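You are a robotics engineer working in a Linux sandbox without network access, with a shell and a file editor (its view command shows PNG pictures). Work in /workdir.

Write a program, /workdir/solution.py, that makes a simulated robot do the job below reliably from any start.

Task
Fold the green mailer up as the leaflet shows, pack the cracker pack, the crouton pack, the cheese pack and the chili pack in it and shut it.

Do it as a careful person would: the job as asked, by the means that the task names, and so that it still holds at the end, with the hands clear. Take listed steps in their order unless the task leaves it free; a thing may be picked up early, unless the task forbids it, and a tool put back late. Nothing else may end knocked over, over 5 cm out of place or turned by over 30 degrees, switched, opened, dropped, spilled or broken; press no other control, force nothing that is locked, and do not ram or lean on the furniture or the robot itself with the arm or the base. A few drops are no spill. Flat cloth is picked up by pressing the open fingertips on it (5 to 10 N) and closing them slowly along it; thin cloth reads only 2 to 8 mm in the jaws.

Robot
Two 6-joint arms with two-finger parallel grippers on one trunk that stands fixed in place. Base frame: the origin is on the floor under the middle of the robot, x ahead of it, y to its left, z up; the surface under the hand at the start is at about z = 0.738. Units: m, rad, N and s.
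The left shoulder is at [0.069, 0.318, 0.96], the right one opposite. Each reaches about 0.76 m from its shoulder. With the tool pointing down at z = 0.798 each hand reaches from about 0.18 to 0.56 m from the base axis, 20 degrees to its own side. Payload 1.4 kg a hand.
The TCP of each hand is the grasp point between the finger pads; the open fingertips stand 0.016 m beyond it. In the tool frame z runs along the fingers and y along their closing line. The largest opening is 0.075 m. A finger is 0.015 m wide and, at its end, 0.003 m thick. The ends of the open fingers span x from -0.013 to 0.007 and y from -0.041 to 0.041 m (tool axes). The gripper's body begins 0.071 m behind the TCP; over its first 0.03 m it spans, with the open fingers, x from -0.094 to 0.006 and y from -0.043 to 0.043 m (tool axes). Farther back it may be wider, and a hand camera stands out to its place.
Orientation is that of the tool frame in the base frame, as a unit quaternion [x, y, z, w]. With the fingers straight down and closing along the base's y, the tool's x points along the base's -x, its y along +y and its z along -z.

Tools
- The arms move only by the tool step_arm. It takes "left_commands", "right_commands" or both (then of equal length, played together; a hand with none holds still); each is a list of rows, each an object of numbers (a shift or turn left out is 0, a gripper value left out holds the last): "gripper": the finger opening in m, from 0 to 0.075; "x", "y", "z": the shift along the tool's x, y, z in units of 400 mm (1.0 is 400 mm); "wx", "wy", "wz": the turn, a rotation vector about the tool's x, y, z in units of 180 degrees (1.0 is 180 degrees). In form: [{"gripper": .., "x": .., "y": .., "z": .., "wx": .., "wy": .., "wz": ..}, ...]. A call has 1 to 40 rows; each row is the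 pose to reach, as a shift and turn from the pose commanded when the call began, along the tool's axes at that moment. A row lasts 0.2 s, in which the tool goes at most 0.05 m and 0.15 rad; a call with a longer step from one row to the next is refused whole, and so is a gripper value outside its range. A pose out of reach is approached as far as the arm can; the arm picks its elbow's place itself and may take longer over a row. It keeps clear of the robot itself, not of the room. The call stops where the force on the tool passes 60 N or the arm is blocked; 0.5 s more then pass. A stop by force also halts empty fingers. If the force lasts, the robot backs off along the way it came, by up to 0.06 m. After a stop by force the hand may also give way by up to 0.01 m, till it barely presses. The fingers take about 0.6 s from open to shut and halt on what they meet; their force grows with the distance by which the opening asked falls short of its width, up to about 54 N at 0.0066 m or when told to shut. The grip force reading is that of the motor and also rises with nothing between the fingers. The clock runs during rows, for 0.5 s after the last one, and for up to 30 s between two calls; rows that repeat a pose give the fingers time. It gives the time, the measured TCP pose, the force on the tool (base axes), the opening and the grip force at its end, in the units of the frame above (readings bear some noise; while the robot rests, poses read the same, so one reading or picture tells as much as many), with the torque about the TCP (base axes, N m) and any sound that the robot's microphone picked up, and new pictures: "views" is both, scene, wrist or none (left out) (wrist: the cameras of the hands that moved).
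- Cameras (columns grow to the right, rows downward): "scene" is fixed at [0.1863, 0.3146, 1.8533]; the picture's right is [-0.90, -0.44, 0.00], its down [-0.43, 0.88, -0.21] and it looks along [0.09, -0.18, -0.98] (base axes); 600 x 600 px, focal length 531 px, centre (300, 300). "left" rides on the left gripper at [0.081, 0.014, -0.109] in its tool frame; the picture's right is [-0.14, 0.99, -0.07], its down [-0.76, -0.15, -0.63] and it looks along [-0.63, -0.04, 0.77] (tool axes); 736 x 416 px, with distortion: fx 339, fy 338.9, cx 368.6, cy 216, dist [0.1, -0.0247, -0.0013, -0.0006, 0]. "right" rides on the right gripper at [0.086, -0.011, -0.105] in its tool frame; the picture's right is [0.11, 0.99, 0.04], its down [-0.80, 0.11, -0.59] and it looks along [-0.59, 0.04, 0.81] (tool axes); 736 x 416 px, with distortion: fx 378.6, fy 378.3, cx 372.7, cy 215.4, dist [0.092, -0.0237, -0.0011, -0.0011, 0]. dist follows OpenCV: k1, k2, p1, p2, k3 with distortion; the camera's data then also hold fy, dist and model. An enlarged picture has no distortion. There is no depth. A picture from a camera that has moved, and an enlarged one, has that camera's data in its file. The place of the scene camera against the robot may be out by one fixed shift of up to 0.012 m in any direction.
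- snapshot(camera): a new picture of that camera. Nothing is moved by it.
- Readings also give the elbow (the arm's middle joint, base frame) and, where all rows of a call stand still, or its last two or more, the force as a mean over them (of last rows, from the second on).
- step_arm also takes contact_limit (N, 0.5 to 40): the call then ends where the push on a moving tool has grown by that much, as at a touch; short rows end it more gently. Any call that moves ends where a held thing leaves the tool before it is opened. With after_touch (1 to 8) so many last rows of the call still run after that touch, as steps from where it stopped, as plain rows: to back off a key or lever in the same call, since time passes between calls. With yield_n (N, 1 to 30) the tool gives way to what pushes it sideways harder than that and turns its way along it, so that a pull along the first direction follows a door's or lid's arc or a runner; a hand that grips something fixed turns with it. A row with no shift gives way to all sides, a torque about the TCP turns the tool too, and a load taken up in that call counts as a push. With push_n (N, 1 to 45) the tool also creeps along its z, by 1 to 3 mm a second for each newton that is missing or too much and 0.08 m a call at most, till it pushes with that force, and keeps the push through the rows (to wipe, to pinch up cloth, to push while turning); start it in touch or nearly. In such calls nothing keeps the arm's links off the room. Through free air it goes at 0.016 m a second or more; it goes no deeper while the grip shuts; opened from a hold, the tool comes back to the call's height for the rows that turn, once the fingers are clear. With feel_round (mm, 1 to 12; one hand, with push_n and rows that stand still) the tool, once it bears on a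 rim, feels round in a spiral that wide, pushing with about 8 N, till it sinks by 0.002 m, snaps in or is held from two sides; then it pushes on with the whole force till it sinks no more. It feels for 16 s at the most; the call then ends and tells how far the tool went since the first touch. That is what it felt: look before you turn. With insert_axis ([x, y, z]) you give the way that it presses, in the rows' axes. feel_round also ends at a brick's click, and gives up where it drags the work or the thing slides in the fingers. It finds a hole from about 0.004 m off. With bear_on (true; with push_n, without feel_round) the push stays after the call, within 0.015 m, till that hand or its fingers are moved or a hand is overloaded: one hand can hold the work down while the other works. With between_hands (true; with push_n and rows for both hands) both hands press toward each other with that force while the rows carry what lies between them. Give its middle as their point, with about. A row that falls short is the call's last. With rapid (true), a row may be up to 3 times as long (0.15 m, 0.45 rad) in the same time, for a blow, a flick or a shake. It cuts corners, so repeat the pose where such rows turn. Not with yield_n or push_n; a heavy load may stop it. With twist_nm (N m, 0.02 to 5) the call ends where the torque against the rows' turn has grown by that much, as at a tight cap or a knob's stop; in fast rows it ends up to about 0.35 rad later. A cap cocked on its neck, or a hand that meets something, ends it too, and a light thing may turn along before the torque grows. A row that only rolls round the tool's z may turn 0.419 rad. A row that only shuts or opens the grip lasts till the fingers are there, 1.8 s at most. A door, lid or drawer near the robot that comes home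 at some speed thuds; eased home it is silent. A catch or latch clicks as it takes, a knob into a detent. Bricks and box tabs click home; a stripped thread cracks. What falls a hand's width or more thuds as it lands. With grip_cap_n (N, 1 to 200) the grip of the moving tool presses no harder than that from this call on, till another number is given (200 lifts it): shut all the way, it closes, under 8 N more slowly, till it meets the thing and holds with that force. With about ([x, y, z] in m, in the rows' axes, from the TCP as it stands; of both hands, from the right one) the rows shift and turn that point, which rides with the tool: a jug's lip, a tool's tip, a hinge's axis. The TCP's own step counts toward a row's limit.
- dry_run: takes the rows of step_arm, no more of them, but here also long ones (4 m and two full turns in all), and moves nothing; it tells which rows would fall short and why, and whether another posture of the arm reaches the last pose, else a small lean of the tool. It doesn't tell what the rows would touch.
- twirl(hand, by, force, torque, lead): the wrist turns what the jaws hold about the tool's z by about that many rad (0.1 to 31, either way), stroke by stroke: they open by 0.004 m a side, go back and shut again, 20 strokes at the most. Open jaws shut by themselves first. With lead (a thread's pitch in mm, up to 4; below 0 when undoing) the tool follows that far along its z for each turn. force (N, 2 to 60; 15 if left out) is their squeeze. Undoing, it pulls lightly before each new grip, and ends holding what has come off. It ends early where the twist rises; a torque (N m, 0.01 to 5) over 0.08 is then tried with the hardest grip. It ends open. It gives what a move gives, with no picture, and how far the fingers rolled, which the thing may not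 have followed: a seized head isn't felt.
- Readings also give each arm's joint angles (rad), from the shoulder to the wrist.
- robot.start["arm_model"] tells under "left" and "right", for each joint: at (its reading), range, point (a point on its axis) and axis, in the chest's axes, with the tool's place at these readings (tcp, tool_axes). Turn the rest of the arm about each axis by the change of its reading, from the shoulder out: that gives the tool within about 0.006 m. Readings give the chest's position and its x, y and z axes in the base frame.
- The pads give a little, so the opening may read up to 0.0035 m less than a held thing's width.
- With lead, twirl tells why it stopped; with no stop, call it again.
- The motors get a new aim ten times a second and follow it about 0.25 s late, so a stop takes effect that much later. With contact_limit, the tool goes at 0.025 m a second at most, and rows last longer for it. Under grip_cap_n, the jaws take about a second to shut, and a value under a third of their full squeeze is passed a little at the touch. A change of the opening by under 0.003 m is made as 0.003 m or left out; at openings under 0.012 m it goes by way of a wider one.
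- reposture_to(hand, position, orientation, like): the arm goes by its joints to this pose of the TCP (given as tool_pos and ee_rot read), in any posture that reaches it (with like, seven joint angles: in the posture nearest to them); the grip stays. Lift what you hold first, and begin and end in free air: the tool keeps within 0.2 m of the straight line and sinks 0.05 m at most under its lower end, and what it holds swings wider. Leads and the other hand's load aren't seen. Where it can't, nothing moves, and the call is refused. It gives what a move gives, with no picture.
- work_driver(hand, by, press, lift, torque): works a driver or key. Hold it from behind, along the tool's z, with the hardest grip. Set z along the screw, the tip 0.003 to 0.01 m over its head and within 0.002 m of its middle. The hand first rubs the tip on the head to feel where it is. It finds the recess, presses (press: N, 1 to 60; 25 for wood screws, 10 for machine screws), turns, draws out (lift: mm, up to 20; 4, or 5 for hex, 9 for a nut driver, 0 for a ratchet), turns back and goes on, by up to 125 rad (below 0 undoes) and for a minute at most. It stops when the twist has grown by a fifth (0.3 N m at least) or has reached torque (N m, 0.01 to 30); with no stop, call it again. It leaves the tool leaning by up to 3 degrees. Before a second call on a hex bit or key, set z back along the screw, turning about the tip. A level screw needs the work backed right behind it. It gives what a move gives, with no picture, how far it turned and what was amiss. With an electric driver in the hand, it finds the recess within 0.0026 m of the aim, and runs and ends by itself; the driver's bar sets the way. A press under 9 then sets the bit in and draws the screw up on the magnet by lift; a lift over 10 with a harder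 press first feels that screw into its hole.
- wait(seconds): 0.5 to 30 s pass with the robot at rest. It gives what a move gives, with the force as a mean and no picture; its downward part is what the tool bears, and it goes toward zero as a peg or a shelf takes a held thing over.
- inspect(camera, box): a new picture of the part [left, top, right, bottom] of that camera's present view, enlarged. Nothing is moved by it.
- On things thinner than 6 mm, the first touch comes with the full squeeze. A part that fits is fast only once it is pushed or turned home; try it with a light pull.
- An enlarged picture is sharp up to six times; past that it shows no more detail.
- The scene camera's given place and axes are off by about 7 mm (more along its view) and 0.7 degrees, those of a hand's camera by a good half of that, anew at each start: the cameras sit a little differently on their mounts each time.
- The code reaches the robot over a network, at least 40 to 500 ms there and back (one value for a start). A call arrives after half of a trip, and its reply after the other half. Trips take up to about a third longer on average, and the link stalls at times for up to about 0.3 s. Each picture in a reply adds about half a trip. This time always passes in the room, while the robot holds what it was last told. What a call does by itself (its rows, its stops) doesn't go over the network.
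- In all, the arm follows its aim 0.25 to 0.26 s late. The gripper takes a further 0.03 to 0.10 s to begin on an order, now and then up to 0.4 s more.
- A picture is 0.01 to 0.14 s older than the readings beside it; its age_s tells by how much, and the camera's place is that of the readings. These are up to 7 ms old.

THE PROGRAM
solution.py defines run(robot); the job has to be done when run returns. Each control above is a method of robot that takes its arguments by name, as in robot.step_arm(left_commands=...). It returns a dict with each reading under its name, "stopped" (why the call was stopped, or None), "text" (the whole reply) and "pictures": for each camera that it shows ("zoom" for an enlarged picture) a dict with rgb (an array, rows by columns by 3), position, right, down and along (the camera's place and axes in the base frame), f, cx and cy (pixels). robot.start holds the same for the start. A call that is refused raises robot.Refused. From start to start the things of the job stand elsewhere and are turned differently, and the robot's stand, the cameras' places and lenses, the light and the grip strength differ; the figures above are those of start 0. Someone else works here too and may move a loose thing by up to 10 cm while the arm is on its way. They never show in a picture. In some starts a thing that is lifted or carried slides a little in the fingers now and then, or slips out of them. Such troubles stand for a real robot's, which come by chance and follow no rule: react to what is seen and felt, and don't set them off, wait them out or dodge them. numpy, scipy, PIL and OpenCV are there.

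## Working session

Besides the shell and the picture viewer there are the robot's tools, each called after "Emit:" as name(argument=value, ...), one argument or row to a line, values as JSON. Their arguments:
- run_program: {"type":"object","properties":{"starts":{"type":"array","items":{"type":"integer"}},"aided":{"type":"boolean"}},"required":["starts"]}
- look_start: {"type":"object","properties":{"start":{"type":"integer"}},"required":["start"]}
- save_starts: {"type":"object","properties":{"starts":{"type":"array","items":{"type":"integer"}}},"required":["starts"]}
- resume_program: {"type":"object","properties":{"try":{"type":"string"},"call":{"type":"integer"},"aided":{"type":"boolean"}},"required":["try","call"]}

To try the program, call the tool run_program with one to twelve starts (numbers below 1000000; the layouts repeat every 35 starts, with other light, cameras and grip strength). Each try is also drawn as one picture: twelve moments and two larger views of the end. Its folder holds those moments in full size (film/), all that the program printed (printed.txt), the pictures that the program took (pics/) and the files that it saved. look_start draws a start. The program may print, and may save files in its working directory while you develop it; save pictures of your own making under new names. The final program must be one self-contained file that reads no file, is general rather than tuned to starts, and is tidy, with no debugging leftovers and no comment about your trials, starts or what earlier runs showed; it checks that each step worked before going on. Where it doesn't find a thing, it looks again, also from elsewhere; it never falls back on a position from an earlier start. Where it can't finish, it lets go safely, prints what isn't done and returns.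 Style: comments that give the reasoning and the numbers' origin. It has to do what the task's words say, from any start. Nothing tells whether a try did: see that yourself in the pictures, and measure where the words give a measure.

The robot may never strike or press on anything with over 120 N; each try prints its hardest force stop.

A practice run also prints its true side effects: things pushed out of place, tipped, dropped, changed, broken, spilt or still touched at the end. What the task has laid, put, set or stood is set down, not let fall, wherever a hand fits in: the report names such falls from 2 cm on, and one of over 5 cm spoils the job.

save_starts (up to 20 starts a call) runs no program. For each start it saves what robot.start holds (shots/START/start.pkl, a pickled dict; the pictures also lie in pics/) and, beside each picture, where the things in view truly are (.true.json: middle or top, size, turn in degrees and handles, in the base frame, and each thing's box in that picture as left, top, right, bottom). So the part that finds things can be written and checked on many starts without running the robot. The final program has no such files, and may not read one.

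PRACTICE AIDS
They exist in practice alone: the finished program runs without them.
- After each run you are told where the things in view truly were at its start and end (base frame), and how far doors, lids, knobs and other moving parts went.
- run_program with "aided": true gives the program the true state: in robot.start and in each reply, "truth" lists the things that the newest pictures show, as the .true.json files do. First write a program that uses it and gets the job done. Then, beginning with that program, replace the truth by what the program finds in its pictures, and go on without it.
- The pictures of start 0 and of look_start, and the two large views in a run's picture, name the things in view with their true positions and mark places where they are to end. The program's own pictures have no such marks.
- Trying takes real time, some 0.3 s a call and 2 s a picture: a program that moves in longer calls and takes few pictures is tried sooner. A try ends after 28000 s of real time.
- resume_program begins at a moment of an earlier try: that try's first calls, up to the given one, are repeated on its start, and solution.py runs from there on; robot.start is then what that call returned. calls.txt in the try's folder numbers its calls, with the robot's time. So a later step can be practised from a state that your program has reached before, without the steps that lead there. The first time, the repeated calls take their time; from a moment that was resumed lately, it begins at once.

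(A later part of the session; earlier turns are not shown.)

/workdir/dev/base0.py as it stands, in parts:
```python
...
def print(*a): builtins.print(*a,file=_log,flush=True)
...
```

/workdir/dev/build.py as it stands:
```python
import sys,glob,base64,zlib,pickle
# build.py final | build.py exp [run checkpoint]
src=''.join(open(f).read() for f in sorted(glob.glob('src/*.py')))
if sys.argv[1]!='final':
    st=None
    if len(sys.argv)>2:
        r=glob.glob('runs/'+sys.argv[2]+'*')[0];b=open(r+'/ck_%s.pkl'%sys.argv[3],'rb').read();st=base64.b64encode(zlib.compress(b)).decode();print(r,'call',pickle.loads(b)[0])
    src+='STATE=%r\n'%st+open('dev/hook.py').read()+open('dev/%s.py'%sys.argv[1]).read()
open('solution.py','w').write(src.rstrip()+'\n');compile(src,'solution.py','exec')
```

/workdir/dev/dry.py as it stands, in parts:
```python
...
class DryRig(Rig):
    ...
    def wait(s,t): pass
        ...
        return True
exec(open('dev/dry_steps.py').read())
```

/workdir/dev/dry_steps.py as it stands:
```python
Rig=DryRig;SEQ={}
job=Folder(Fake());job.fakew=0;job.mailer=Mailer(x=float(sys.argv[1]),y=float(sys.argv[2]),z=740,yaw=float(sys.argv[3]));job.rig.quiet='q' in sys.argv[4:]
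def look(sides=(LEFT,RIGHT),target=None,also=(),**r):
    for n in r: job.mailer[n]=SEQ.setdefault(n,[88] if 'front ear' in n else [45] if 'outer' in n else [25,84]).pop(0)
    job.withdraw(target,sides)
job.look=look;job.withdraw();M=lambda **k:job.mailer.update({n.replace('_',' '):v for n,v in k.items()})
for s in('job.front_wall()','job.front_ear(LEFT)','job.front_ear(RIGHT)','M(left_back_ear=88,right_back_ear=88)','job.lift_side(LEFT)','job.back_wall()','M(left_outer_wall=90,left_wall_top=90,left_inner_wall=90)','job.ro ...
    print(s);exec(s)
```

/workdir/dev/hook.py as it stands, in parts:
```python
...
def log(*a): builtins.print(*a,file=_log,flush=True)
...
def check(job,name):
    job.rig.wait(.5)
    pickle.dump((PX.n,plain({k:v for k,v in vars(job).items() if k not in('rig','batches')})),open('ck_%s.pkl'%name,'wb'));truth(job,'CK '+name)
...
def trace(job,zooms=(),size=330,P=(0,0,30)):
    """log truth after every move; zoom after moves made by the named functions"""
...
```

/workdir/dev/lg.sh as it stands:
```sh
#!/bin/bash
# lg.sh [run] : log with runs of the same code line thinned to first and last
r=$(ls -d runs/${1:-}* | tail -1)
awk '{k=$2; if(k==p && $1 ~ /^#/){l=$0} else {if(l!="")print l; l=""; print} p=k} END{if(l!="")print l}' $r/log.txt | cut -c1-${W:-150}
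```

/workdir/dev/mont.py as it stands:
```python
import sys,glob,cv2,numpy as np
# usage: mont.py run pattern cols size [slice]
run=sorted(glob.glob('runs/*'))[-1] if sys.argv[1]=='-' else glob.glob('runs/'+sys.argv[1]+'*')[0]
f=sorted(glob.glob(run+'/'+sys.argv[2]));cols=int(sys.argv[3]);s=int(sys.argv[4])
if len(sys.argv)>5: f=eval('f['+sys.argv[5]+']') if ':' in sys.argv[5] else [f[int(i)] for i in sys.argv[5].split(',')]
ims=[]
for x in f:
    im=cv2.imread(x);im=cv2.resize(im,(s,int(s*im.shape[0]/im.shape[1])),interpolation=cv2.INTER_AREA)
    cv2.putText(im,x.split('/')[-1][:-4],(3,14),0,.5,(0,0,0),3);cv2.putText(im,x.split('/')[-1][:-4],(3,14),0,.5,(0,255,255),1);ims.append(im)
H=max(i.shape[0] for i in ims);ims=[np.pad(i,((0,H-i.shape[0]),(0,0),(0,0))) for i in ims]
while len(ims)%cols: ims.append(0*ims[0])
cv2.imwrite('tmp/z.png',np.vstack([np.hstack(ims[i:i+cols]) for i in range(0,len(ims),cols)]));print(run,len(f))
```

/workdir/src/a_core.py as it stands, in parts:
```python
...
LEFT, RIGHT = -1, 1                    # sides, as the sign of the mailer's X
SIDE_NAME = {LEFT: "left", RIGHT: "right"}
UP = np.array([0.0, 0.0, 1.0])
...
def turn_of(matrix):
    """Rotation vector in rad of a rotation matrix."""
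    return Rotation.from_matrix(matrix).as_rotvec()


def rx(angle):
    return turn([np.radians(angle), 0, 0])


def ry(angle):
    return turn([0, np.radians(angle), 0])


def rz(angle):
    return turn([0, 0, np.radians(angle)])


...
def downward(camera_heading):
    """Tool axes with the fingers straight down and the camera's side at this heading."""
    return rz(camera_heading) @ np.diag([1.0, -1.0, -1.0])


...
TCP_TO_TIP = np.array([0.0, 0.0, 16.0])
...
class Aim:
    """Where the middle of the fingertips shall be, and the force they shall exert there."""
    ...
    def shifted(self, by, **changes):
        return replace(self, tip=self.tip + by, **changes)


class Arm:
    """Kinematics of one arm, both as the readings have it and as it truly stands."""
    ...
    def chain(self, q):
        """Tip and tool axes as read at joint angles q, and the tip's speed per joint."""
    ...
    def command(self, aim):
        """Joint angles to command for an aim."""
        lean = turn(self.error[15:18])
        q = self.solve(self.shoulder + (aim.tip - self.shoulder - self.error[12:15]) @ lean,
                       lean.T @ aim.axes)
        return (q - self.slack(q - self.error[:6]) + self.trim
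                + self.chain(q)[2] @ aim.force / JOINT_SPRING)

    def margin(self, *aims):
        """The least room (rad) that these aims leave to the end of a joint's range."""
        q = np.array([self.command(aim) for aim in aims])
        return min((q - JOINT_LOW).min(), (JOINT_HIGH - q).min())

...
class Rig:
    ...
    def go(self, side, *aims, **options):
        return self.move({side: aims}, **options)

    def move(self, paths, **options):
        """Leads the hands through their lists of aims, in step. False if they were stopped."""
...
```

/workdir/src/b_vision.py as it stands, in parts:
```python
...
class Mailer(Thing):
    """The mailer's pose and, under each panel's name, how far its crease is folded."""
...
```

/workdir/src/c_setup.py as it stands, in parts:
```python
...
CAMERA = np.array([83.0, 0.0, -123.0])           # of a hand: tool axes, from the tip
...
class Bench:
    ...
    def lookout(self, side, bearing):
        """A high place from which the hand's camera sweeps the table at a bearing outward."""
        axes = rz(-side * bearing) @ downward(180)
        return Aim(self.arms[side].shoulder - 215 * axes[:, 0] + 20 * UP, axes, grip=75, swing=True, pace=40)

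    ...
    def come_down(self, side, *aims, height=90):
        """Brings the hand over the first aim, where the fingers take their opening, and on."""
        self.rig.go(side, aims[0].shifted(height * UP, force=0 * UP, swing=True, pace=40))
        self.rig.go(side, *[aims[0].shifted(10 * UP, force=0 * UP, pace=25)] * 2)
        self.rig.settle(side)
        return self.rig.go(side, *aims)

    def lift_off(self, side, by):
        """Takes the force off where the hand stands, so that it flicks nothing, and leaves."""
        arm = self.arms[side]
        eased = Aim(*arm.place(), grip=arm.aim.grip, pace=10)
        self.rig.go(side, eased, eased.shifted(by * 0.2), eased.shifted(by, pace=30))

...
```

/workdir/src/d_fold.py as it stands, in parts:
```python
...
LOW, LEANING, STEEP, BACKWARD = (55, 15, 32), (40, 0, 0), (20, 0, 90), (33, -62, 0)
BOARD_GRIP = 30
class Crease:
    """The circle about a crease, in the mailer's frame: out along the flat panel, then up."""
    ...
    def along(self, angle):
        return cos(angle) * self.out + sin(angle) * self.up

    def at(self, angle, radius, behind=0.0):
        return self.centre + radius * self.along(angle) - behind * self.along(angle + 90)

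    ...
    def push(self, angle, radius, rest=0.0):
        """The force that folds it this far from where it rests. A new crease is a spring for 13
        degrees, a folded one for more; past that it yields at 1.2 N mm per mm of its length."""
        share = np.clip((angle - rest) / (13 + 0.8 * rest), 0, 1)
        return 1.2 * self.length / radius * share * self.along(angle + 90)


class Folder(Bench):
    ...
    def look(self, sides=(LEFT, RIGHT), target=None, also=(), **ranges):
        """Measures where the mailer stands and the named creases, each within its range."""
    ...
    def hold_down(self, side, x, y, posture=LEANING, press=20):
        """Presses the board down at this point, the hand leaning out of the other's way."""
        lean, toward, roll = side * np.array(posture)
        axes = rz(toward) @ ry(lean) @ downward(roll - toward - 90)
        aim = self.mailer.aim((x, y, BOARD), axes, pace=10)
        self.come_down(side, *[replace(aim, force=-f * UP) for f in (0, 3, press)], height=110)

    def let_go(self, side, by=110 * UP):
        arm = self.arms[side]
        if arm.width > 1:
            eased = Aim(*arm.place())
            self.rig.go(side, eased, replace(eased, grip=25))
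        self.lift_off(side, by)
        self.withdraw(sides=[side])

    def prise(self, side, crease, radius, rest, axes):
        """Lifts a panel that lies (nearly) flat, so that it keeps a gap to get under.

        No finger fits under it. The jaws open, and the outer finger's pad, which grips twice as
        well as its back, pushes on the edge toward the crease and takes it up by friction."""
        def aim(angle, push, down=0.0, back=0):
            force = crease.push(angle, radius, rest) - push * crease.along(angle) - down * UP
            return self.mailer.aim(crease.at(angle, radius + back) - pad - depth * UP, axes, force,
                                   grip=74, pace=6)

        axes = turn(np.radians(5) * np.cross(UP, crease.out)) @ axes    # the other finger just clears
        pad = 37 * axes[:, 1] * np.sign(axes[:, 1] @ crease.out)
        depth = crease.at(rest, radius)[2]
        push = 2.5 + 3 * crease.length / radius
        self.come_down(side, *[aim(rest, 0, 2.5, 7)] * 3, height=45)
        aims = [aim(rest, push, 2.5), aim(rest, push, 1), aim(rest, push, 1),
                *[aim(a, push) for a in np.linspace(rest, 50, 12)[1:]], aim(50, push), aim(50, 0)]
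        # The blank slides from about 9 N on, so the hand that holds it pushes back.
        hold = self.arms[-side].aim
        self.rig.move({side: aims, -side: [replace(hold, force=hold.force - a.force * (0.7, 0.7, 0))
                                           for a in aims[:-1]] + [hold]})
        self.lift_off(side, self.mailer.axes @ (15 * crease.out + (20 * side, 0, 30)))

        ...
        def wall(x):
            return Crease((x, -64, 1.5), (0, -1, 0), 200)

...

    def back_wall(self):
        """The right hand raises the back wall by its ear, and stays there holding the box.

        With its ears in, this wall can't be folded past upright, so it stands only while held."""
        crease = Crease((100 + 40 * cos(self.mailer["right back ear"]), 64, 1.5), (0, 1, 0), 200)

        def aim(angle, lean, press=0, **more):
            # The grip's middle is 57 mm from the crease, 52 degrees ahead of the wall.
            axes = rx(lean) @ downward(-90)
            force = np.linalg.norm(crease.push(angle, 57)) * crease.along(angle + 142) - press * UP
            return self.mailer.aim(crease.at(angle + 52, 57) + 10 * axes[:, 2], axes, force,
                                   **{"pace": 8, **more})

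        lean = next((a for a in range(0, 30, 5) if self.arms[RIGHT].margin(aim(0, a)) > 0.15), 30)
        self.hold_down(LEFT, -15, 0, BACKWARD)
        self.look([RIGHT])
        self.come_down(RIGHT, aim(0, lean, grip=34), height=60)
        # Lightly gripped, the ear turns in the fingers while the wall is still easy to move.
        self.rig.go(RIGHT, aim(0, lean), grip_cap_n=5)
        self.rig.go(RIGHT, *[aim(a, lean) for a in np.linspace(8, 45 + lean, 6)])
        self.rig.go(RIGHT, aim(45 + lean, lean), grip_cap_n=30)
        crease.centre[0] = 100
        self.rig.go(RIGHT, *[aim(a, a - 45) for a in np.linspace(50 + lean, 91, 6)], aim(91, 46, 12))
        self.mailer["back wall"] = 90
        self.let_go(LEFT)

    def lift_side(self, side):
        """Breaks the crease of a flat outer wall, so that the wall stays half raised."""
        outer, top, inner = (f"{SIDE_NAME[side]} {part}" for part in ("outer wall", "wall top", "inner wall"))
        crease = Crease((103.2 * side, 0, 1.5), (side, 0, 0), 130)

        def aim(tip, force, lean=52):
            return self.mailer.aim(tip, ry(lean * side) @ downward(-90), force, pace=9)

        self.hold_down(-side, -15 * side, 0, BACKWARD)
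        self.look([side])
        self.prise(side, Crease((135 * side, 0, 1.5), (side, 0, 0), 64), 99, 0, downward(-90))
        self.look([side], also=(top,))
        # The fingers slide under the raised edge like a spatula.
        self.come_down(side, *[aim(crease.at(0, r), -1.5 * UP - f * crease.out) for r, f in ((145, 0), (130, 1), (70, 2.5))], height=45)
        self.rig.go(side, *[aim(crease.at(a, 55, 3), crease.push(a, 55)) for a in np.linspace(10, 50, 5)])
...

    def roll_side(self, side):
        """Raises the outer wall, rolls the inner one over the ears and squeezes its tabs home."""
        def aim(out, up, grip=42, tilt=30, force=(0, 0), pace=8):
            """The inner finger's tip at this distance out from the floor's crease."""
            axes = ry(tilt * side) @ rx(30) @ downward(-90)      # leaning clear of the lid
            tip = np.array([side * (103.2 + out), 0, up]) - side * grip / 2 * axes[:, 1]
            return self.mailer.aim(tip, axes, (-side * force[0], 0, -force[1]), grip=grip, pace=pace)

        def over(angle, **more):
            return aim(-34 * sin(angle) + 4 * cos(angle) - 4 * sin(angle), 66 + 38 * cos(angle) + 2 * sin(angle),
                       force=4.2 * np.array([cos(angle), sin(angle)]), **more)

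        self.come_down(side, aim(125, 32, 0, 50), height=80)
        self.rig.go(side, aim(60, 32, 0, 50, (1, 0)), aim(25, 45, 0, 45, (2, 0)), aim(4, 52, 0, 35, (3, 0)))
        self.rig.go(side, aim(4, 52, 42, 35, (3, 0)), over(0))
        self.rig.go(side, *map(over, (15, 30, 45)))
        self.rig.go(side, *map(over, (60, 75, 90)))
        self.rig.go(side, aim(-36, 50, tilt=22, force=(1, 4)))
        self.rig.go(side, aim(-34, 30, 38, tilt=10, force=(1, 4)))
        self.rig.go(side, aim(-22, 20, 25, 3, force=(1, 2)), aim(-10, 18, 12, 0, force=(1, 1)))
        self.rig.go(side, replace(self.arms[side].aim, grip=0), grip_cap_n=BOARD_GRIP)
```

View /workdir/tmp/z.png

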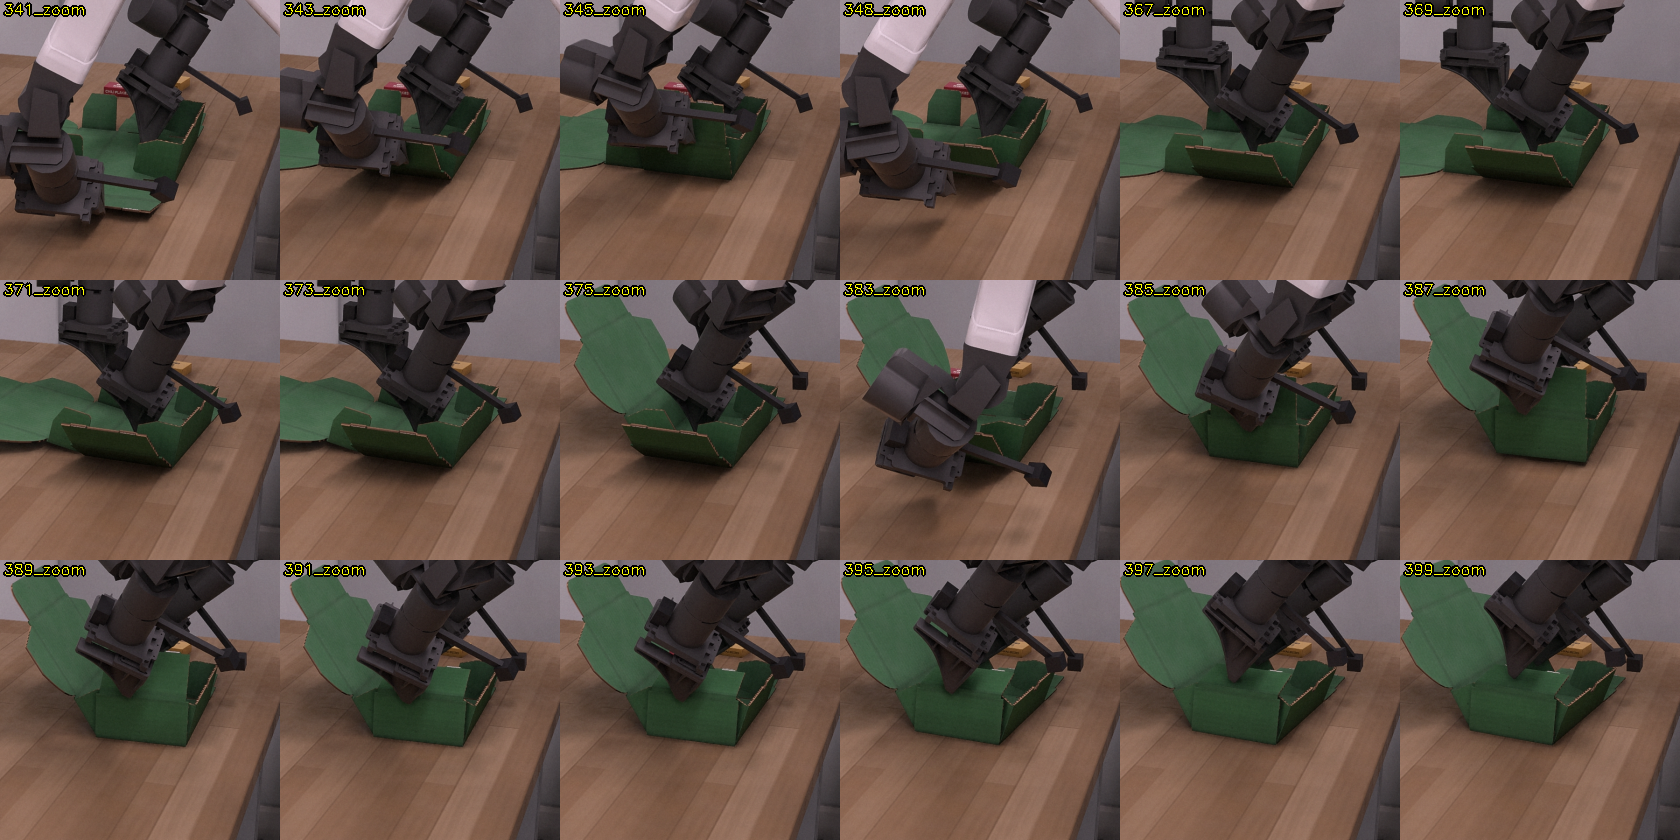

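```bash
cd /workdir
python3 - <<'E'
s=open('src/d_fold.py').read()
s=s.replace('def prise(self, side, crease, radius, rest, axes):','def prise(self, side, crease, radius, rest, axes, goal=50):')
s=s.replace('np.linspace(rest, 50, 12)[1:]], aim(50, push), aim(50, 0)]','np.arange(rest + 4, goal, 4)], aim(goal, push), aim(goal, 0)]')
i=s.index('    def back_wall(');j=s.index('    def roll_side(')
s=s[:i]+'''    def back_wall(self):
        """The right hand raises the back wall by its ear, and stays there holding the box.

        With its ears in, this wall can't be folded past upright, so it stands only while held."""
        crease = Crease((100, 64, 1.5), (0, 1, 0), 200)

        def aim(angle, lean, pull=0, press=0, **more):
            # The grip's middle is 65 mm from the crease, 51 degrees ahead of the wall.
            axes = rx(lean) @ downward(-90)
            return self.mailer.aim(crease.at(angle + 51, 65) + axes @ (3, 0, 8), axes,
                                   pull * crease.along(angle + 141) - press * UP, pace=6, **more)

        self.hold_down(LEFT, -5, 0, BACKWARD, 32)
        self.look([RIGHT], back_wall=(0, 60))
        rest = self.mailer["back wall"]
        lean = next((a for a in range(-15, 30, 3) if self.arms[RIGHT].margin(aim(rest, a), aim(rest, a).shifted(45 * UP)) > 0.1), 30)
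        self.come_down(RIGHT, aim(rest, lean, grip=34), height=45)
        # The hand turns with the wall till it leans by 38 degrees, midway between the front ear
        # and the lid. From there on the ear turns in the fingers, down to the floor.
        turned = min(rest + 38 - lean, 85)
        self.rig.go(RIGHT, aim(rest, lean), *[aim(a, lean + a - rest, 3) for a in np.linspace(rest, turned, 6)[1:]], grip_cap_n=16)
        self.rig.go(RIGHT, *[aim(a, 38, 6, (a - 45) / 6) for a in np.linspace(turned, 91, 6)[1:]], aim(91, 38, 0, 15))
        self.rig.go(RIGHT, aim(91, 38, 0, 20), grip_cap_n=BOARD_GRIP)
        self.let_go(LEFT)
        self.look([LEFT], back_wall=(40, 95))

    def lift_side(self, side):
        """Breaks the crease of a flat outer wall, so that the wall stays half raised."""
        outer, top, inner = (f"{SIDE_NAME[side]} {part}" for part in ("outer wall", "wall top", "inner wall"))
        crease = Crease((103.2 * side, 0, 1.5), (side, 0, 0), 130)

        def aim(angle, radius, share=1):
            return self.mailer.aim(crease.at(angle, radius, 3), ry(50 * side) @ downward(-90), share * crease.push(angle, radius), pace=9)

        self.hold_down(-side, -15 * side, 0, BACKWARD, 26)
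        self.look([side])
        self.prise(side, Crease((135 * side, 0, 1.5), (side, 0, 0), 64), 99, 0, downward(-90), 75)
        self.look([side], **{outer: (0, 40)})
        # The fingers go in under the raised edge like a spatula, off the table, where they would stick.
        self.come_down(side, aim(5, 145, 0), aim(7, 115, 0), aim(20, 75, 0.5), height=65)
        self.rig.go(side, *[aim(a, 52) for a in np.linspace(40, 92, 6)])
        self.rig.wait(3)
        self.rig.go(side, aim(40, 55, 0), aim(15, 135, 0))
        self.lift_off(side, 90 * UP)
        self.mailer[top] = 15
        self.look([side], **{outer: (0, 70)})
        self.let_go(-side)

'''+s[j:]
open('src/d_fold.py','w').write(s)
d=open('dev/dry_steps.py').read().replace("[45] if 'outer' in n","[17,45] if 'outer' in n else [0,90] if 'back_wall' in n").replace("job.mailer[n]=","job.mailer[n.replace('_',' ')]=")
open('dev/dry_steps.py','w').write(d)
E
python3 dev/dry.py 385 0 -90 | tail -n +6 | grep -v "finger~"
cat > dev/g3.py <<'E'
def main(job):
    trace(job,zooms=('back_wall','roll_side'),size=330)
    job.lift_side(LEFT);check(job,'ls')
    job.back_wall();check(job,'bw')
    job.roll_side(LEFT);check(job,'rl')
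E
python3 dev/build.py g3 032 fe
```

```text
job.front_ear(LEFT)
job.front_ear(RIGHT)
M(left_back_ear=88,right_back_ear=88)
job.lift_side(LEFT)
job.back_wall()
   lift_off  ARMS 18@1 qa 
M(left_outer_wall=90,left_wall_top=90,left_inner_wall=90)
job.roll_side(LEFT)
runs/032_start8 call 275
```

Emit:
resume_program(
  try="032_start8",
  call=275,
  aided=true,
)

```text
start 8: the program ran to its end; ended at 662 s after 74 calls; force stops 0; side effects: tb box right back ear is still touched; tb box left inner is still touched; picture: runs/033_start8/film.png
truly, at the start (base frame, m): green mailer middle [0.374, 0.178, 0.75], turned -50.0 degrees; cracker pack middle [0.361, -0.101, 0.757], turned 89.0 degrees; green mailer inside top [0.377, 0.18, 0.751], turned -50.0 degrees; crouton pack middle [0.461, 0.555, 0.757], turned -126.0 degrees; cheese pack middle [0.566, 0.522, 0.757], turned -176.0 degrees; chili pack middle [0.421, -0.282, 0.757], turned 89.0 degrees; green mailer left outer wall middle [0.287, 0.281, 0.75], turned to 0.0 degrees (shut 90.0, open 0.0); green mailer left wall top middle [0.265, 0.308, 0.75], turned to 0.0 degrees (shut 90.0, open 0.0); green mailer left front ear middle [0.219, 0.216, 0.75], turned to -0.0 degrees (shut 90.0, open 0.0); green mailer left inner wall middle [0.243, 0.334, 0.75], turned to 0.0 degrees (shut 90.0, open 0.0); green mailer left back ear middle [0.363, 0.337, 0.75], turned to 0.0 degrees (shut 90.0, open 0.0); green mailer front wall middle [0.301, 0.116, 0.75], turned to 0.0 degrees (shut 90.0, open 0.0); green mailer right front ear middle [0.384, 0.019, 0.75], turned to -0.0 degrees (shut 90.0, open 0.0); green mailer back wall middle [0.447, 0.239, 0.75], turned to -0.0 degrees (shut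 90.0, open 0.0); green mailer left lid wing middle [0.446, 0.389, 0.75], turned to 0.0 degrees (shut 90.0, open 0.0); green mailer right outer wall middle [0.461, 0.074, 0.75], turned to 0.0 degrees (shut 90.0, open 0.0)
truly, at the end (base frame, m): green mailer middle [0.304, -0.088, 0.75], turned -85.0 degrees; cracker pack middle [0.42, -0.402, 0.757], turned -13.0 degrees; green mailer inside top [0.308, -0.087, 0.751], turned -85.0 degrees; crouton pack middle [0.461, 0.555, 0.757], turned -126.0 degrees; cheese pack middle [0.566, 0.522, 0.757], turned -176.0 degrees; chili pack middle [0.494, -0.327, 0.757], turned 176.0 degrees; green mailer left wall top middle [0.295, 0.009, 0.814], turned to 61.8 degrees (shut 90.0, open 0.0); green mailer right back ear middle [0.384, -0.183, 0.791], turned to 84.3 degrees (shut 90.0, open 0.0); green mailer left inner wall middle [0.298, -0.024, 0.825], turned to 6.9 degrees (shut 90.0, open 0.0); green mailer left outer wall middle [0.294, 0.014, 0.781], turned to 93.1 degrees (shut 90.0, open 0.0); green mailer left front ear middle [0.253, -0.001, 0.784], turned to 108.2 degrees (shut 90.0, open 0.0); green mailer left back ear middle [0.367, 0.009, 0.79], turned to 110.3 degrees (shut 90.0, open 0.0); green mailer right outer wall middle [0.317, -0.222, 0.75], turned to 0.6 degrees (shut 90.0, open 0.0); green mailer right lid wing middle [0.479, -0.187, 0.826], turned to 0.2 degrees (shut 90.0, open 0.0); green mailer right front ear middle [0.272, -0.19, 0.785], turned to 91.5 degrees (shut 90.0, open 0.0); green mailer right wall top middle [0.32, -0.257, 0.75], turned to 0.0 degrees (shut 90.0, open 0.0)
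truly, parts that move: green mailer left outer wall turns from 90 (shut) to 0 (open) degrees: 0 at the start, 0 to 93.1 on the way, 93.1 at the end; green mailer left wall top turns from 90 (shut) to 0 (open) degrees: 0 at the start, 0 to 62.4 on the way, 61.8 at the end; green mailer left front ear turns from 90 (shut) to 0 (open) degrees: -0 at the start, -0 to 108.3 on the way, 108.2 at the end; green mailer left inner wall turns from 90 (shut) to 0 (open) degrees: 0 at the start, -1.1 to 10.6 on the way, 6.9 at the end; green mailer left back ear turns from 90 (shut) to 0 (open) degrees: 0 at the start, 0 to 110.3 on the way, 110.3 at the end; green mailer front wall turns from 90 (shut) to 0 (open) degrees: 0 at the start, 0 to 87.6 on the way, 79.7 at the end; green mailer right front ear turns from 90 (shut) to 0 (open) degrees: -0 at the start, -1.3 to 162 on the way, 91.5 at the end; green mailer back wall turns from 90 (shut) to 0 (open) degrees: -0 at the start, -0.2 to 39.4 on the way, 37.4 at the end
```

```bash
cd /workdir && W=170 dev/lg.sh | head -70; python3 dev/mont.py - 'pics/*zoom.png' 6 280
```

```text
   > 279 right hand out of reach, approached as far as the arm can: row 19 (row 19: the arm would meet the robot's body; short by 0.007 m a
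 #279 hold_down:5 r tip[17 -8 -4] off[0 0 0] w0 F[0. -0. 0.] d(-1 -1 0) fw=80 lbe=88 lfe=90 rbe=87 rfe=92
LOOK 0.2s #281 t=554 est(388.8 -4.7 -88.7) d(-3.8 2.7 -3.1 -0.3) tilt0 fw=80/79 lfe=90/90 lbe=88/89 rfe=92/90 rbe=87/87 
 #285 prise:14 l tip[-205 -2 3] off[-1 -2 0] w75 F[0.2 0.1 -2.7] d(-3 -4 -0) fw=80 lbe=88 lfe=90 rbe=87 rfe=92
   > 286 right hand out of reach, approached as far as the arm can: row 35 (row 35: the arm would meet the robot's body; short by 0.003 m a
 #286 prise:19 l tip[-126 -1 93] off[0 0 0] w75 F[-0. -0. 0.] d(-3 -4 -0) fw=80 lbe=88 lfe=90 liw=-1 lwt=26 rbe=87 rfe=92
LOOK 0.3s #290 t=574 est(387.9 -7.8 -87.9) d(-2.9 5.8 -3.1 -1.1) tilt0 fw=80/79 lfe=90/90 lbe=88/89 low=0/11 rfe=92/90 rbe=87/87 
 #294 lift_side:13 l tip[-178 -1 22] off[-3 -1 -2] w0 F[2.2 -0.4 -0.3] d(-6 -3 -1) fw=80 lbe=88 lfe=90 liw=4 low=12 lwt=41 rbe=87 rfe=92
 #295 lift_side:14 l tip[-95 1 69] off[9 1 15] w0 F[1.1 -0.8 -3.6] d(1 -2 -2) fw=80 lbe=88 lfe=104 liw=1 low=92 lwt=33 rbe=87 rfe=92
 #297 lift_side:16 l tip[-231 -2 34] off[3 -2 0] w0 F[-2.2 -0.2 1.6] d(1 -1 -2) fw=80 lfe=90 liw=1 low=43 lwt=27 rbe=87 rfe=92
LOOK 0.5s #300 t=598 est(388.5 -12.4 -90.3) d(-1.5 3.4 -3.1 0.3) tilt0 fw=80/79 lfe=90/90 lbe=88/89 low=43/45 lwt=27/15 rfe=92/90 rbe=87/87 
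   > 301 right hand out of reach, approached as far as the arm can: row 1 (row 1: the arm would meet the robot's body; short by 0.006 m and
CK ls #304 t=604 est(388.5 -12.4 -90.3) d(-52.5 -94.6 -3.1 9.3) tilt0 fw=80/79 lfe=90/90 lbe=?/89 low=43/45 lwt=27/15 liw=1/0 rfe=92/90 rbe=87/87 
   > 308 left hand out of reach, approached as far as the arm can: row 20 (row 20: the arm would meet the robot's body; short by 0.004 m an
 #308 hold_down:5 l tip[-12 -7 -6] off[0 0 0] w0 F[-0. -0. -0.] d(95 -51 8) fw=80 lbe=68 lfe=90 low=41 lwt=26 rbe=87
LOOK 0.3s #310 t=615 est(338.4 -105.9 -82.7) d(-1.4 -1.1 -3.1 0.7) tilt0 fw=80/79 lfe=90/90 lbe=68/89 low=41/45 lwt=26/15 rfe=?/90 rbe=87/87 
 #314 back_wall:16 r tip[100 102 44] off[0 1 0] w35 F[-0. -0.2 -1. ] d(1 -1 1) lbe=68 lfe=90 low=41 lwt=26 rbe=87
 #317 back_wall:20 r tip[101 57 53] off[1 -1 -5] w3 F[-0.1 -1.9 -0.2] d(-3 -9 -3) bw=37 lbe=59 lfe=90 low=41 lwt=26 rbe=88 rfe=92
   > 319 right hand out of reach, approached as far as the arm can: row 18 (row 18: the arm would meet the robot's body; short by 0.006 m a
 #319 back_wall:21 r tip[101 38 50] off[0 0 0] w3 F[0. -0. 0.] d(-8 -15 -6) bw=39 lbe=57 lfe=90 low=41 lwt=26 rbe=86 rfe=92
   > 321 right hand out of reach, approached as far as the arm can: row 1 (row 1: the arm would meet the robot's body; short by 0.006 m and
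 #321 back_wall:22 r tip[101 38 50] off[0 0 0] w3 F[0. -0. 0.] d(-8 -15 -6) bw=39 lbe=57 lfe=90 low=41 lwt=26 rbe=86 rfe=92
LOOK 0.3s #327 t=640 est(305.8 -84.4 -85.1) d(-1.8 -2.6 -3.1 0.1) tilt0 fw=80/79 bw=38/40 lfe=?/90 lbe=?/89 low=?/45 lwt=?/15 liw=-1/0 rfe=92/90 rbe=84/87 
CK bw #328 t=642 est(305.8 -84.4 -85.1) d(-1.8 -2.6 -3.1 0.1) tilt0 fw=80/79 bw=38/40 lfe=?/90 lbe=?/89 low=?/45 lwt=?/15 liw=-1/0 rfe=92/90 rbe=84/87 
   > 330 left hand out of reach, approached as far as the arm can: row 3 (row 3: the arm would meet the robot's body; short by 0.01 m and 0
   > 331 left hand out of reach, approached as far as the arm can: row 1 (row 1: the arm would meet the robot's body; short by 0.007 m and 
 #331 roll_side:12 l tip[-228 0 81] off[0 0 0] w0 F[0. -0. -0.] d(2 -2 0) bw=37 liw=-1 low=38 lwt=20 rbe=84 rfe=92
   > 333 left hand out of reach, approached as far as the arm can: row 1 (row 1: the arm would meet the robot's body; short by 0.008 m and 
 #333 roll_side:13 l tip[-228 0 81] off[0 0 0] w0 F[0. -0. -0.] d(2 -2 0) bw=37 liw=-1 low=38 lwt=20 rbe=84 rfe=92
   > 335 left hand out of reach, approached as far as the arm can: row 1 (row 1: the arm would meet the robot's body; short by 0.007 m and 
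 #335 roll_side:14 l tip[-227 0 82] off[0 0 0] w42 F[0. -0. -0.] d(2 -2 0) bw=37 liw=-1 low=38 lwt=20 rbe=84 rfe=92
 #337 roll_side:15 l tip[-84 -1 91] off[13 -1 7] w42 F[-1.3 -0.9 -0.2] d(2 -2 0) lbe=90 lfe=90 liw=11 low=76 lwt=58 rbe=84 rfe=92
   > 339 left hand out of reach, approached as far as the arm can: row 4 (row 4: the arm would meet the robot's body; short by 0.004 m and 
 #339 roll_side:16 l tip[-67 0 85] off[0 0 0] w42 F[0. -0. -0.] d(2 -2 0) lbe=109 lfe=97 liw=9 low=91 lwt=62 rbe=84 rfe=92
   > 341 left hand out of reach, approached as far as the arm can: row 1 (row 1: the arm would meet the robot's body; short by 0.007 m and 
 #341 roll_side:17 l tip[-67 0 85] off[0 0 0] w42 F[0. -0. -0.] d(2 -2 0) lbe=109 lfe=97 liw=9 low=91 lwt=62 rbe=84 rfe=92
   > 343 left hand out of reach, approached as far as the arm can: row 1 (row 1: the arm would meet the robot's body; short by 0.008 m and 
 #343 roll_side:18 l tip[-68 1 84] off[0 0 0] w37 F[0. -0. -0.] d(2 -2 0) lbe=110 lfe=102 liw=8 low=92 lwt=62 rbe=84 rfe=92
   > 345 left hand out of reach, approached as far as the arm can: row 1 (row 1: the arm would meet the robot's body; short by 0.008 m and 
 #345 roll_side:19 l tip[-71 1 81] off[0 0 0] w27 F[0. -0. -0.] d(2 -2 0) lbe=110 lfe=106 liw=7 low=93 lwt=61 rbe=84 rfe=92
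 #347 roll_side:20 l tip[-79 0 74] off[-8 -1 -7] w0 F[1.2 -0. 0.5] d(3 -2 0) lbe=110 lfe=108 liw=7 low=93 lwt=62 rbe=84 rfe=92
CK rl #349 t=662 est(305.8 -84.4 -85.1) d(-1.8 -3.6 -3.1 0.1) tilt0 fw=?/79 bw=?/40 lfe=108/90 lbe=110/89 low=93/45 lwt=62/15 liw=7/0 rfe=92/90 rbe=84/87 
real 164 cpu 3
runs/033_start8 13
```

View /workdir/tmp/z.png

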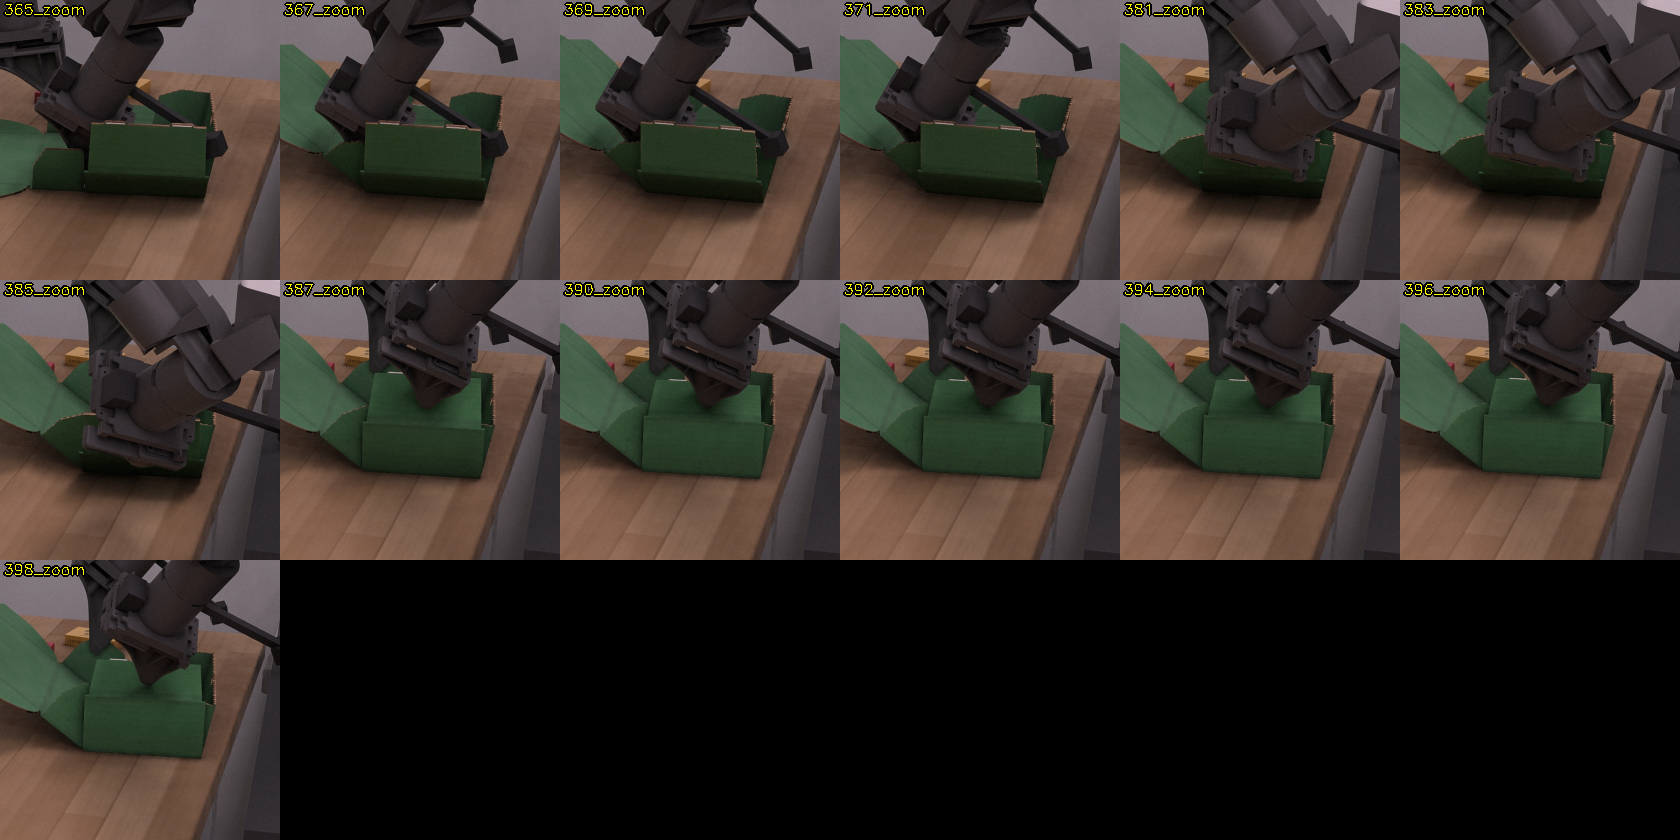

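```bash
cd /workdir && cat > dev/g4.py <<'E'
import re
def probe(job,side,aims):
    arm=job.arms[side];start,frame=arm.sent;rows=[]
    for a in aims:
        tcp=a.tip-a.axes@TCP_TO_TIP
        rows.append(dict(zip(("x","y","z","wx","wy","wz"),map(float,(*(tcp-start)@frame/400,*turn_of(frame.T@a.axes)/np.pi)))))
    return PX.dry_run(**{arm.name+'_commands':rows})['text']
def main(job):
    job.rig.move({LEFT:[Aim(np.array([400,250,900.]),downward(180),swing=True)],RIGHT:[job.lookout(RIGHT,60)]})
    first=1
    for lean in (30,45):
      for y in (0,100,200,300):
        o=[]
        for z in (740,780,820,860,900,940,1000):
            R=ry(-lean)@downward(180);xs=np.arange(300,105,-5.)
            t=probe(job,LEFT,[Aim(np.array([x,y,z])-R@CAMERA,R) for x in xs])
            if first: log(t[:600]);first=0
            m=re.search(r'row (\d+): ([^;]*)',t)
            o.append('%d:%s'%(z,'%d%s'%(xs[int(m[1])-1],'' if 'body' in m[2] else '*') if m else '-'))
        log(lean,y,*o)
E
python3 dev/build.py g4 032 fe
```

```text
runs/032_start8 call 275
```

Emit:
resume_program(
  try="032_start8",
  call=275,
  aided=true,
)

```text
start 8: the program ran to its end; ended at 554 s after 57 calls; force stops 0; side effects: none; picture: runs/034_start8/film.png
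truly, at the start (base frame, m): green mailer middle [0.374, 0.178, 0.75], turned -50.0 degrees; cracker pack middle [0.361, -0.101, 0.757], turned 89.0 degrees; green mailer inside top [0.377, 0.18, 0.751], turned -50.0 degrees; crouton pack middle [0.461, 0.555, 0.757], turned -126.0 degrees; cheese pack middle [0.566, 0.522, 0.757], turned -176.0 degrees; chili pack middle [0.421, -0.282, 0.757], turned 89.0 degrees; green mailer left outer wall middle [0.287, 0.281, 0.75], turned to 0.0 degrees (shut 90.0, open 0.0); green mailer left wall top middle [0.265, 0.308, 0.75], turned to 0.0 degrees (shut 90.0, open 0.0); green mailer left front ear middle [0.219, 0.216, 0.75], turned to -0.0 degrees (shut 90.0, open 0.0); green mailer left inner wall middle [0.243, 0.334, 0.75], turned to 0.0 degrees (shut 90.0, open 0.0); green mailer left back ear middle [0.363, 0.337, 0.75], turned to 0.0 degrees (shut 90.0, open 0.0); green mailer front wall middle [0.301, 0.116, 0.75], turned to 0.0 degrees (shut 90.0, open 0.0); green mailer right front ear middle [0.384, 0.019, 0.75], turned to -0.0 degrees (shut 90.0, open 0.0); green mailer back wall middle [0.447, 0.239, 0.75], turned to -0.0 degrees (shut 90.0, open 0.0); green mailer left lid wing middle [0.446, 0.389, 0.75], turned to 0.0 degrees (shut 90.0, open 0.0); green mailer right outer wall middle [0.461, 0.074, 0.75], turned to 0.0 degrees (shut 90.0, open 0.0)
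truly, at the end (base frame, m): green mailer middle [0.383, -0.003, 0.75], turned -89.0 degrees; cracker pack middle [0.42, -0.402, 0.757], turned -13.0 degrees; green mailer inside top [0.387, -0.003, 0.751], turned -89.0 degrees; crouton pack middle [0.461, 0.555, 0.757], turned -126.0 degrees; cheese pack middle [0.566, 0.522, 0.757], turned -176.0 degrees; chili pack middle [0.494, -0.327, 0.757], turned 176.0 degrees; green mailer left inner wall middle [0.378, 0.201, 0.75], turned to 0.3 degrees (shut 90.0, open 0.0); green mailer left wall top middle [0.379, 0.167, 0.75], turned to 0.3 degrees (shut 90.0, open 0.0); green mailer left outer wall middle [0.38, 0.132, 0.75], turned to 0.0 degrees (shut 90.0, open 0.0); green mailer left front ear middle [0.34, 0.096, 0.784], turned to 90.4 degrees (shut 90.0, open 0.0); green mailer left back ear middle [0.475, 0.1, 0.779], turned to 88.5 degrees (shut 90.0, open 0.0); green mailer left lid wing middle [0.571, 0.117, 0.75], turned to -0.0 degrees (shut 90.0, open 0.0); green mailer front wall middle [0.314, -0.005, 0.781], turned to 80.3 degrees (shut 90.0, open 0.0); green mailer back wall middle [0.479, -0.001, 0.75], turned to -0.2 degrees (shut 90.0, open 0.0); green mailer lid middle [0.573, 0.002, 0.75], turned to 0.1 degrees (shut 90.0, open 0.0); green mailer right front ear middle [0.345, -0.103, 0.784], turned to 92.0 degrees (shut 90.0, open 0.0)
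truly, parts that move: green mailer left outer wall turns from 90 (shut) to 0 (open) degrees: 0 at the start, 0 to 0 on the way, 0 at the end; green mailer left wall top turns from 90 (shut) to 0 (open) degrees: 0 at the start, 0 to 0.3 on the way, 0.3 at the end; green mailer left front ear turns from 90 (shut) to 0 (open) degrees: -0 at the start, -0 to 90.4 on the way, 90.4 at the end; green mailer left inner wall turns from 90 (shut) to 0 (open) degrees: 0 at the start, 0 to 0.3 on the way, 0.3 at the end; green mailer left back ear turns from 90 (shut) to 0 (open) degrees: 0 at the start, 0 to 88.5 on the way, 88.5 at the end; green mailer front wall turns from 90 (shut) to 0 (open) degrees: 0 at the start, 0 to 80.3 on the way, 80.3 at the end; green mailer right front ear turns from 90 (shut) to 0 (open) degrees: -0 at the start, -0 to 92 on the way, 92 at the end; green mailer back wall turns from 90 (shut) to 0 (open) degrees: -0 at the start, -0.2 to -0 on the way, -0.2 at the end
```

```bash
cd /workdir && W=700 dev/lg.sh | head -30
```

```text
left hand would fall short: row 39 (row 39: the arm would meet the robot's body; short by 0.007 m and 0.0 rad; no clear posture reaches the last pose from here; it does with the tool turned by [0.454, 0.0, 0.262] rad about the base axes)
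30 0 740:110 780:180 820:185 860:170 900:- 940:- 1000:-
30 100 740:115 780:180 820:185 860:170 900:- 940:- 1000:-
30 200 740:110 780:180 820:185 860:170 900:- 940:- 1000:-
30 300 740:115 780:180 820:185 860:170 900:130 940:150 1000:125
45 0 740:135 780:180 820:185 860:185 900:- 940:- 1000:-
45 100 740:135 780:180 820:185 860:185 900:- 940:- 1000:-
45 200 740:135 780:180 820:185 860:185 900:- 940:- 1000:-
45 300 740:155* 780:180 820:185 860:185 900:130 940:150 1000:125
real 12 cpu 1
```

```bash
cd /workdir && cat > tmp/c.py <<'E'
import glob
exec(''.join(open(f).read() for f in sorted(glob.glob('src/*.py'))))
np.set_printoptions(precision=0,suppress=True,linewidth=200)
m=Mailer(x=386,y=-3,z=751,yaw=-89.3)
for post in (BACKWARD,(25,-70,0),(30,-62,40),(30,-62,70),(30,-62,90),(20,-90,90)):
  for f in (0,26):
    side=RIGHT;a=Arm(side);lean,toward,roll=side*np.array(post);R=rz(toward)@ry(lean)@downward(roll-toward-90)
    aim=m.aim((15,0,3),R,-f*UP);t,A,_=a.chain(a.command(aim));print(post,f,t,t+A@CAMERA,round(a.margin(aim),2))
E
python3 tmp/c.py
```

```text
(33, -62, 0) 0 [386. -18. 754.] [255. -46. 817.] 0.93
(33, -62, 0) 26 [ 275. -116.  676.] [ 177. -115.  788.] 0.83
(25, -70, 0) 0 [386. -18. 754.] [261. -35. 833.] 1.12
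(25, -70, 0) 26 [295. -98. 684.] [200. -90. 798.] 1.03
(30, -62, 40) 0 [386. -18. 754.] [279. -96. 820.] 1.04
(30, -62, 40) 26 [ 286. -101.  681.] [ 212. -155.  798.] 0.95
(30, -62, 70) 0 [386. -18. 754.] [ 312. -122.  830.] 1.03
(30, -62, 70) 26 [284. -99. 678.] [ 247. -178.  798.] 0.94
(30, -62, 90) 0 [386. -18. 754.] [ 338. -128.  841.] 1.0
(30, -62, 90) 26 [ 281. -100.  675.] [ 275. -184.  797.] 0.91
(20, -90, 90) 0 [386. -18. 754.] [ 345. -102.  870.] 1.09
(20, -90, 90) 26 [309. -60. 679.] [ 305. -132.  809.] 1.03
```

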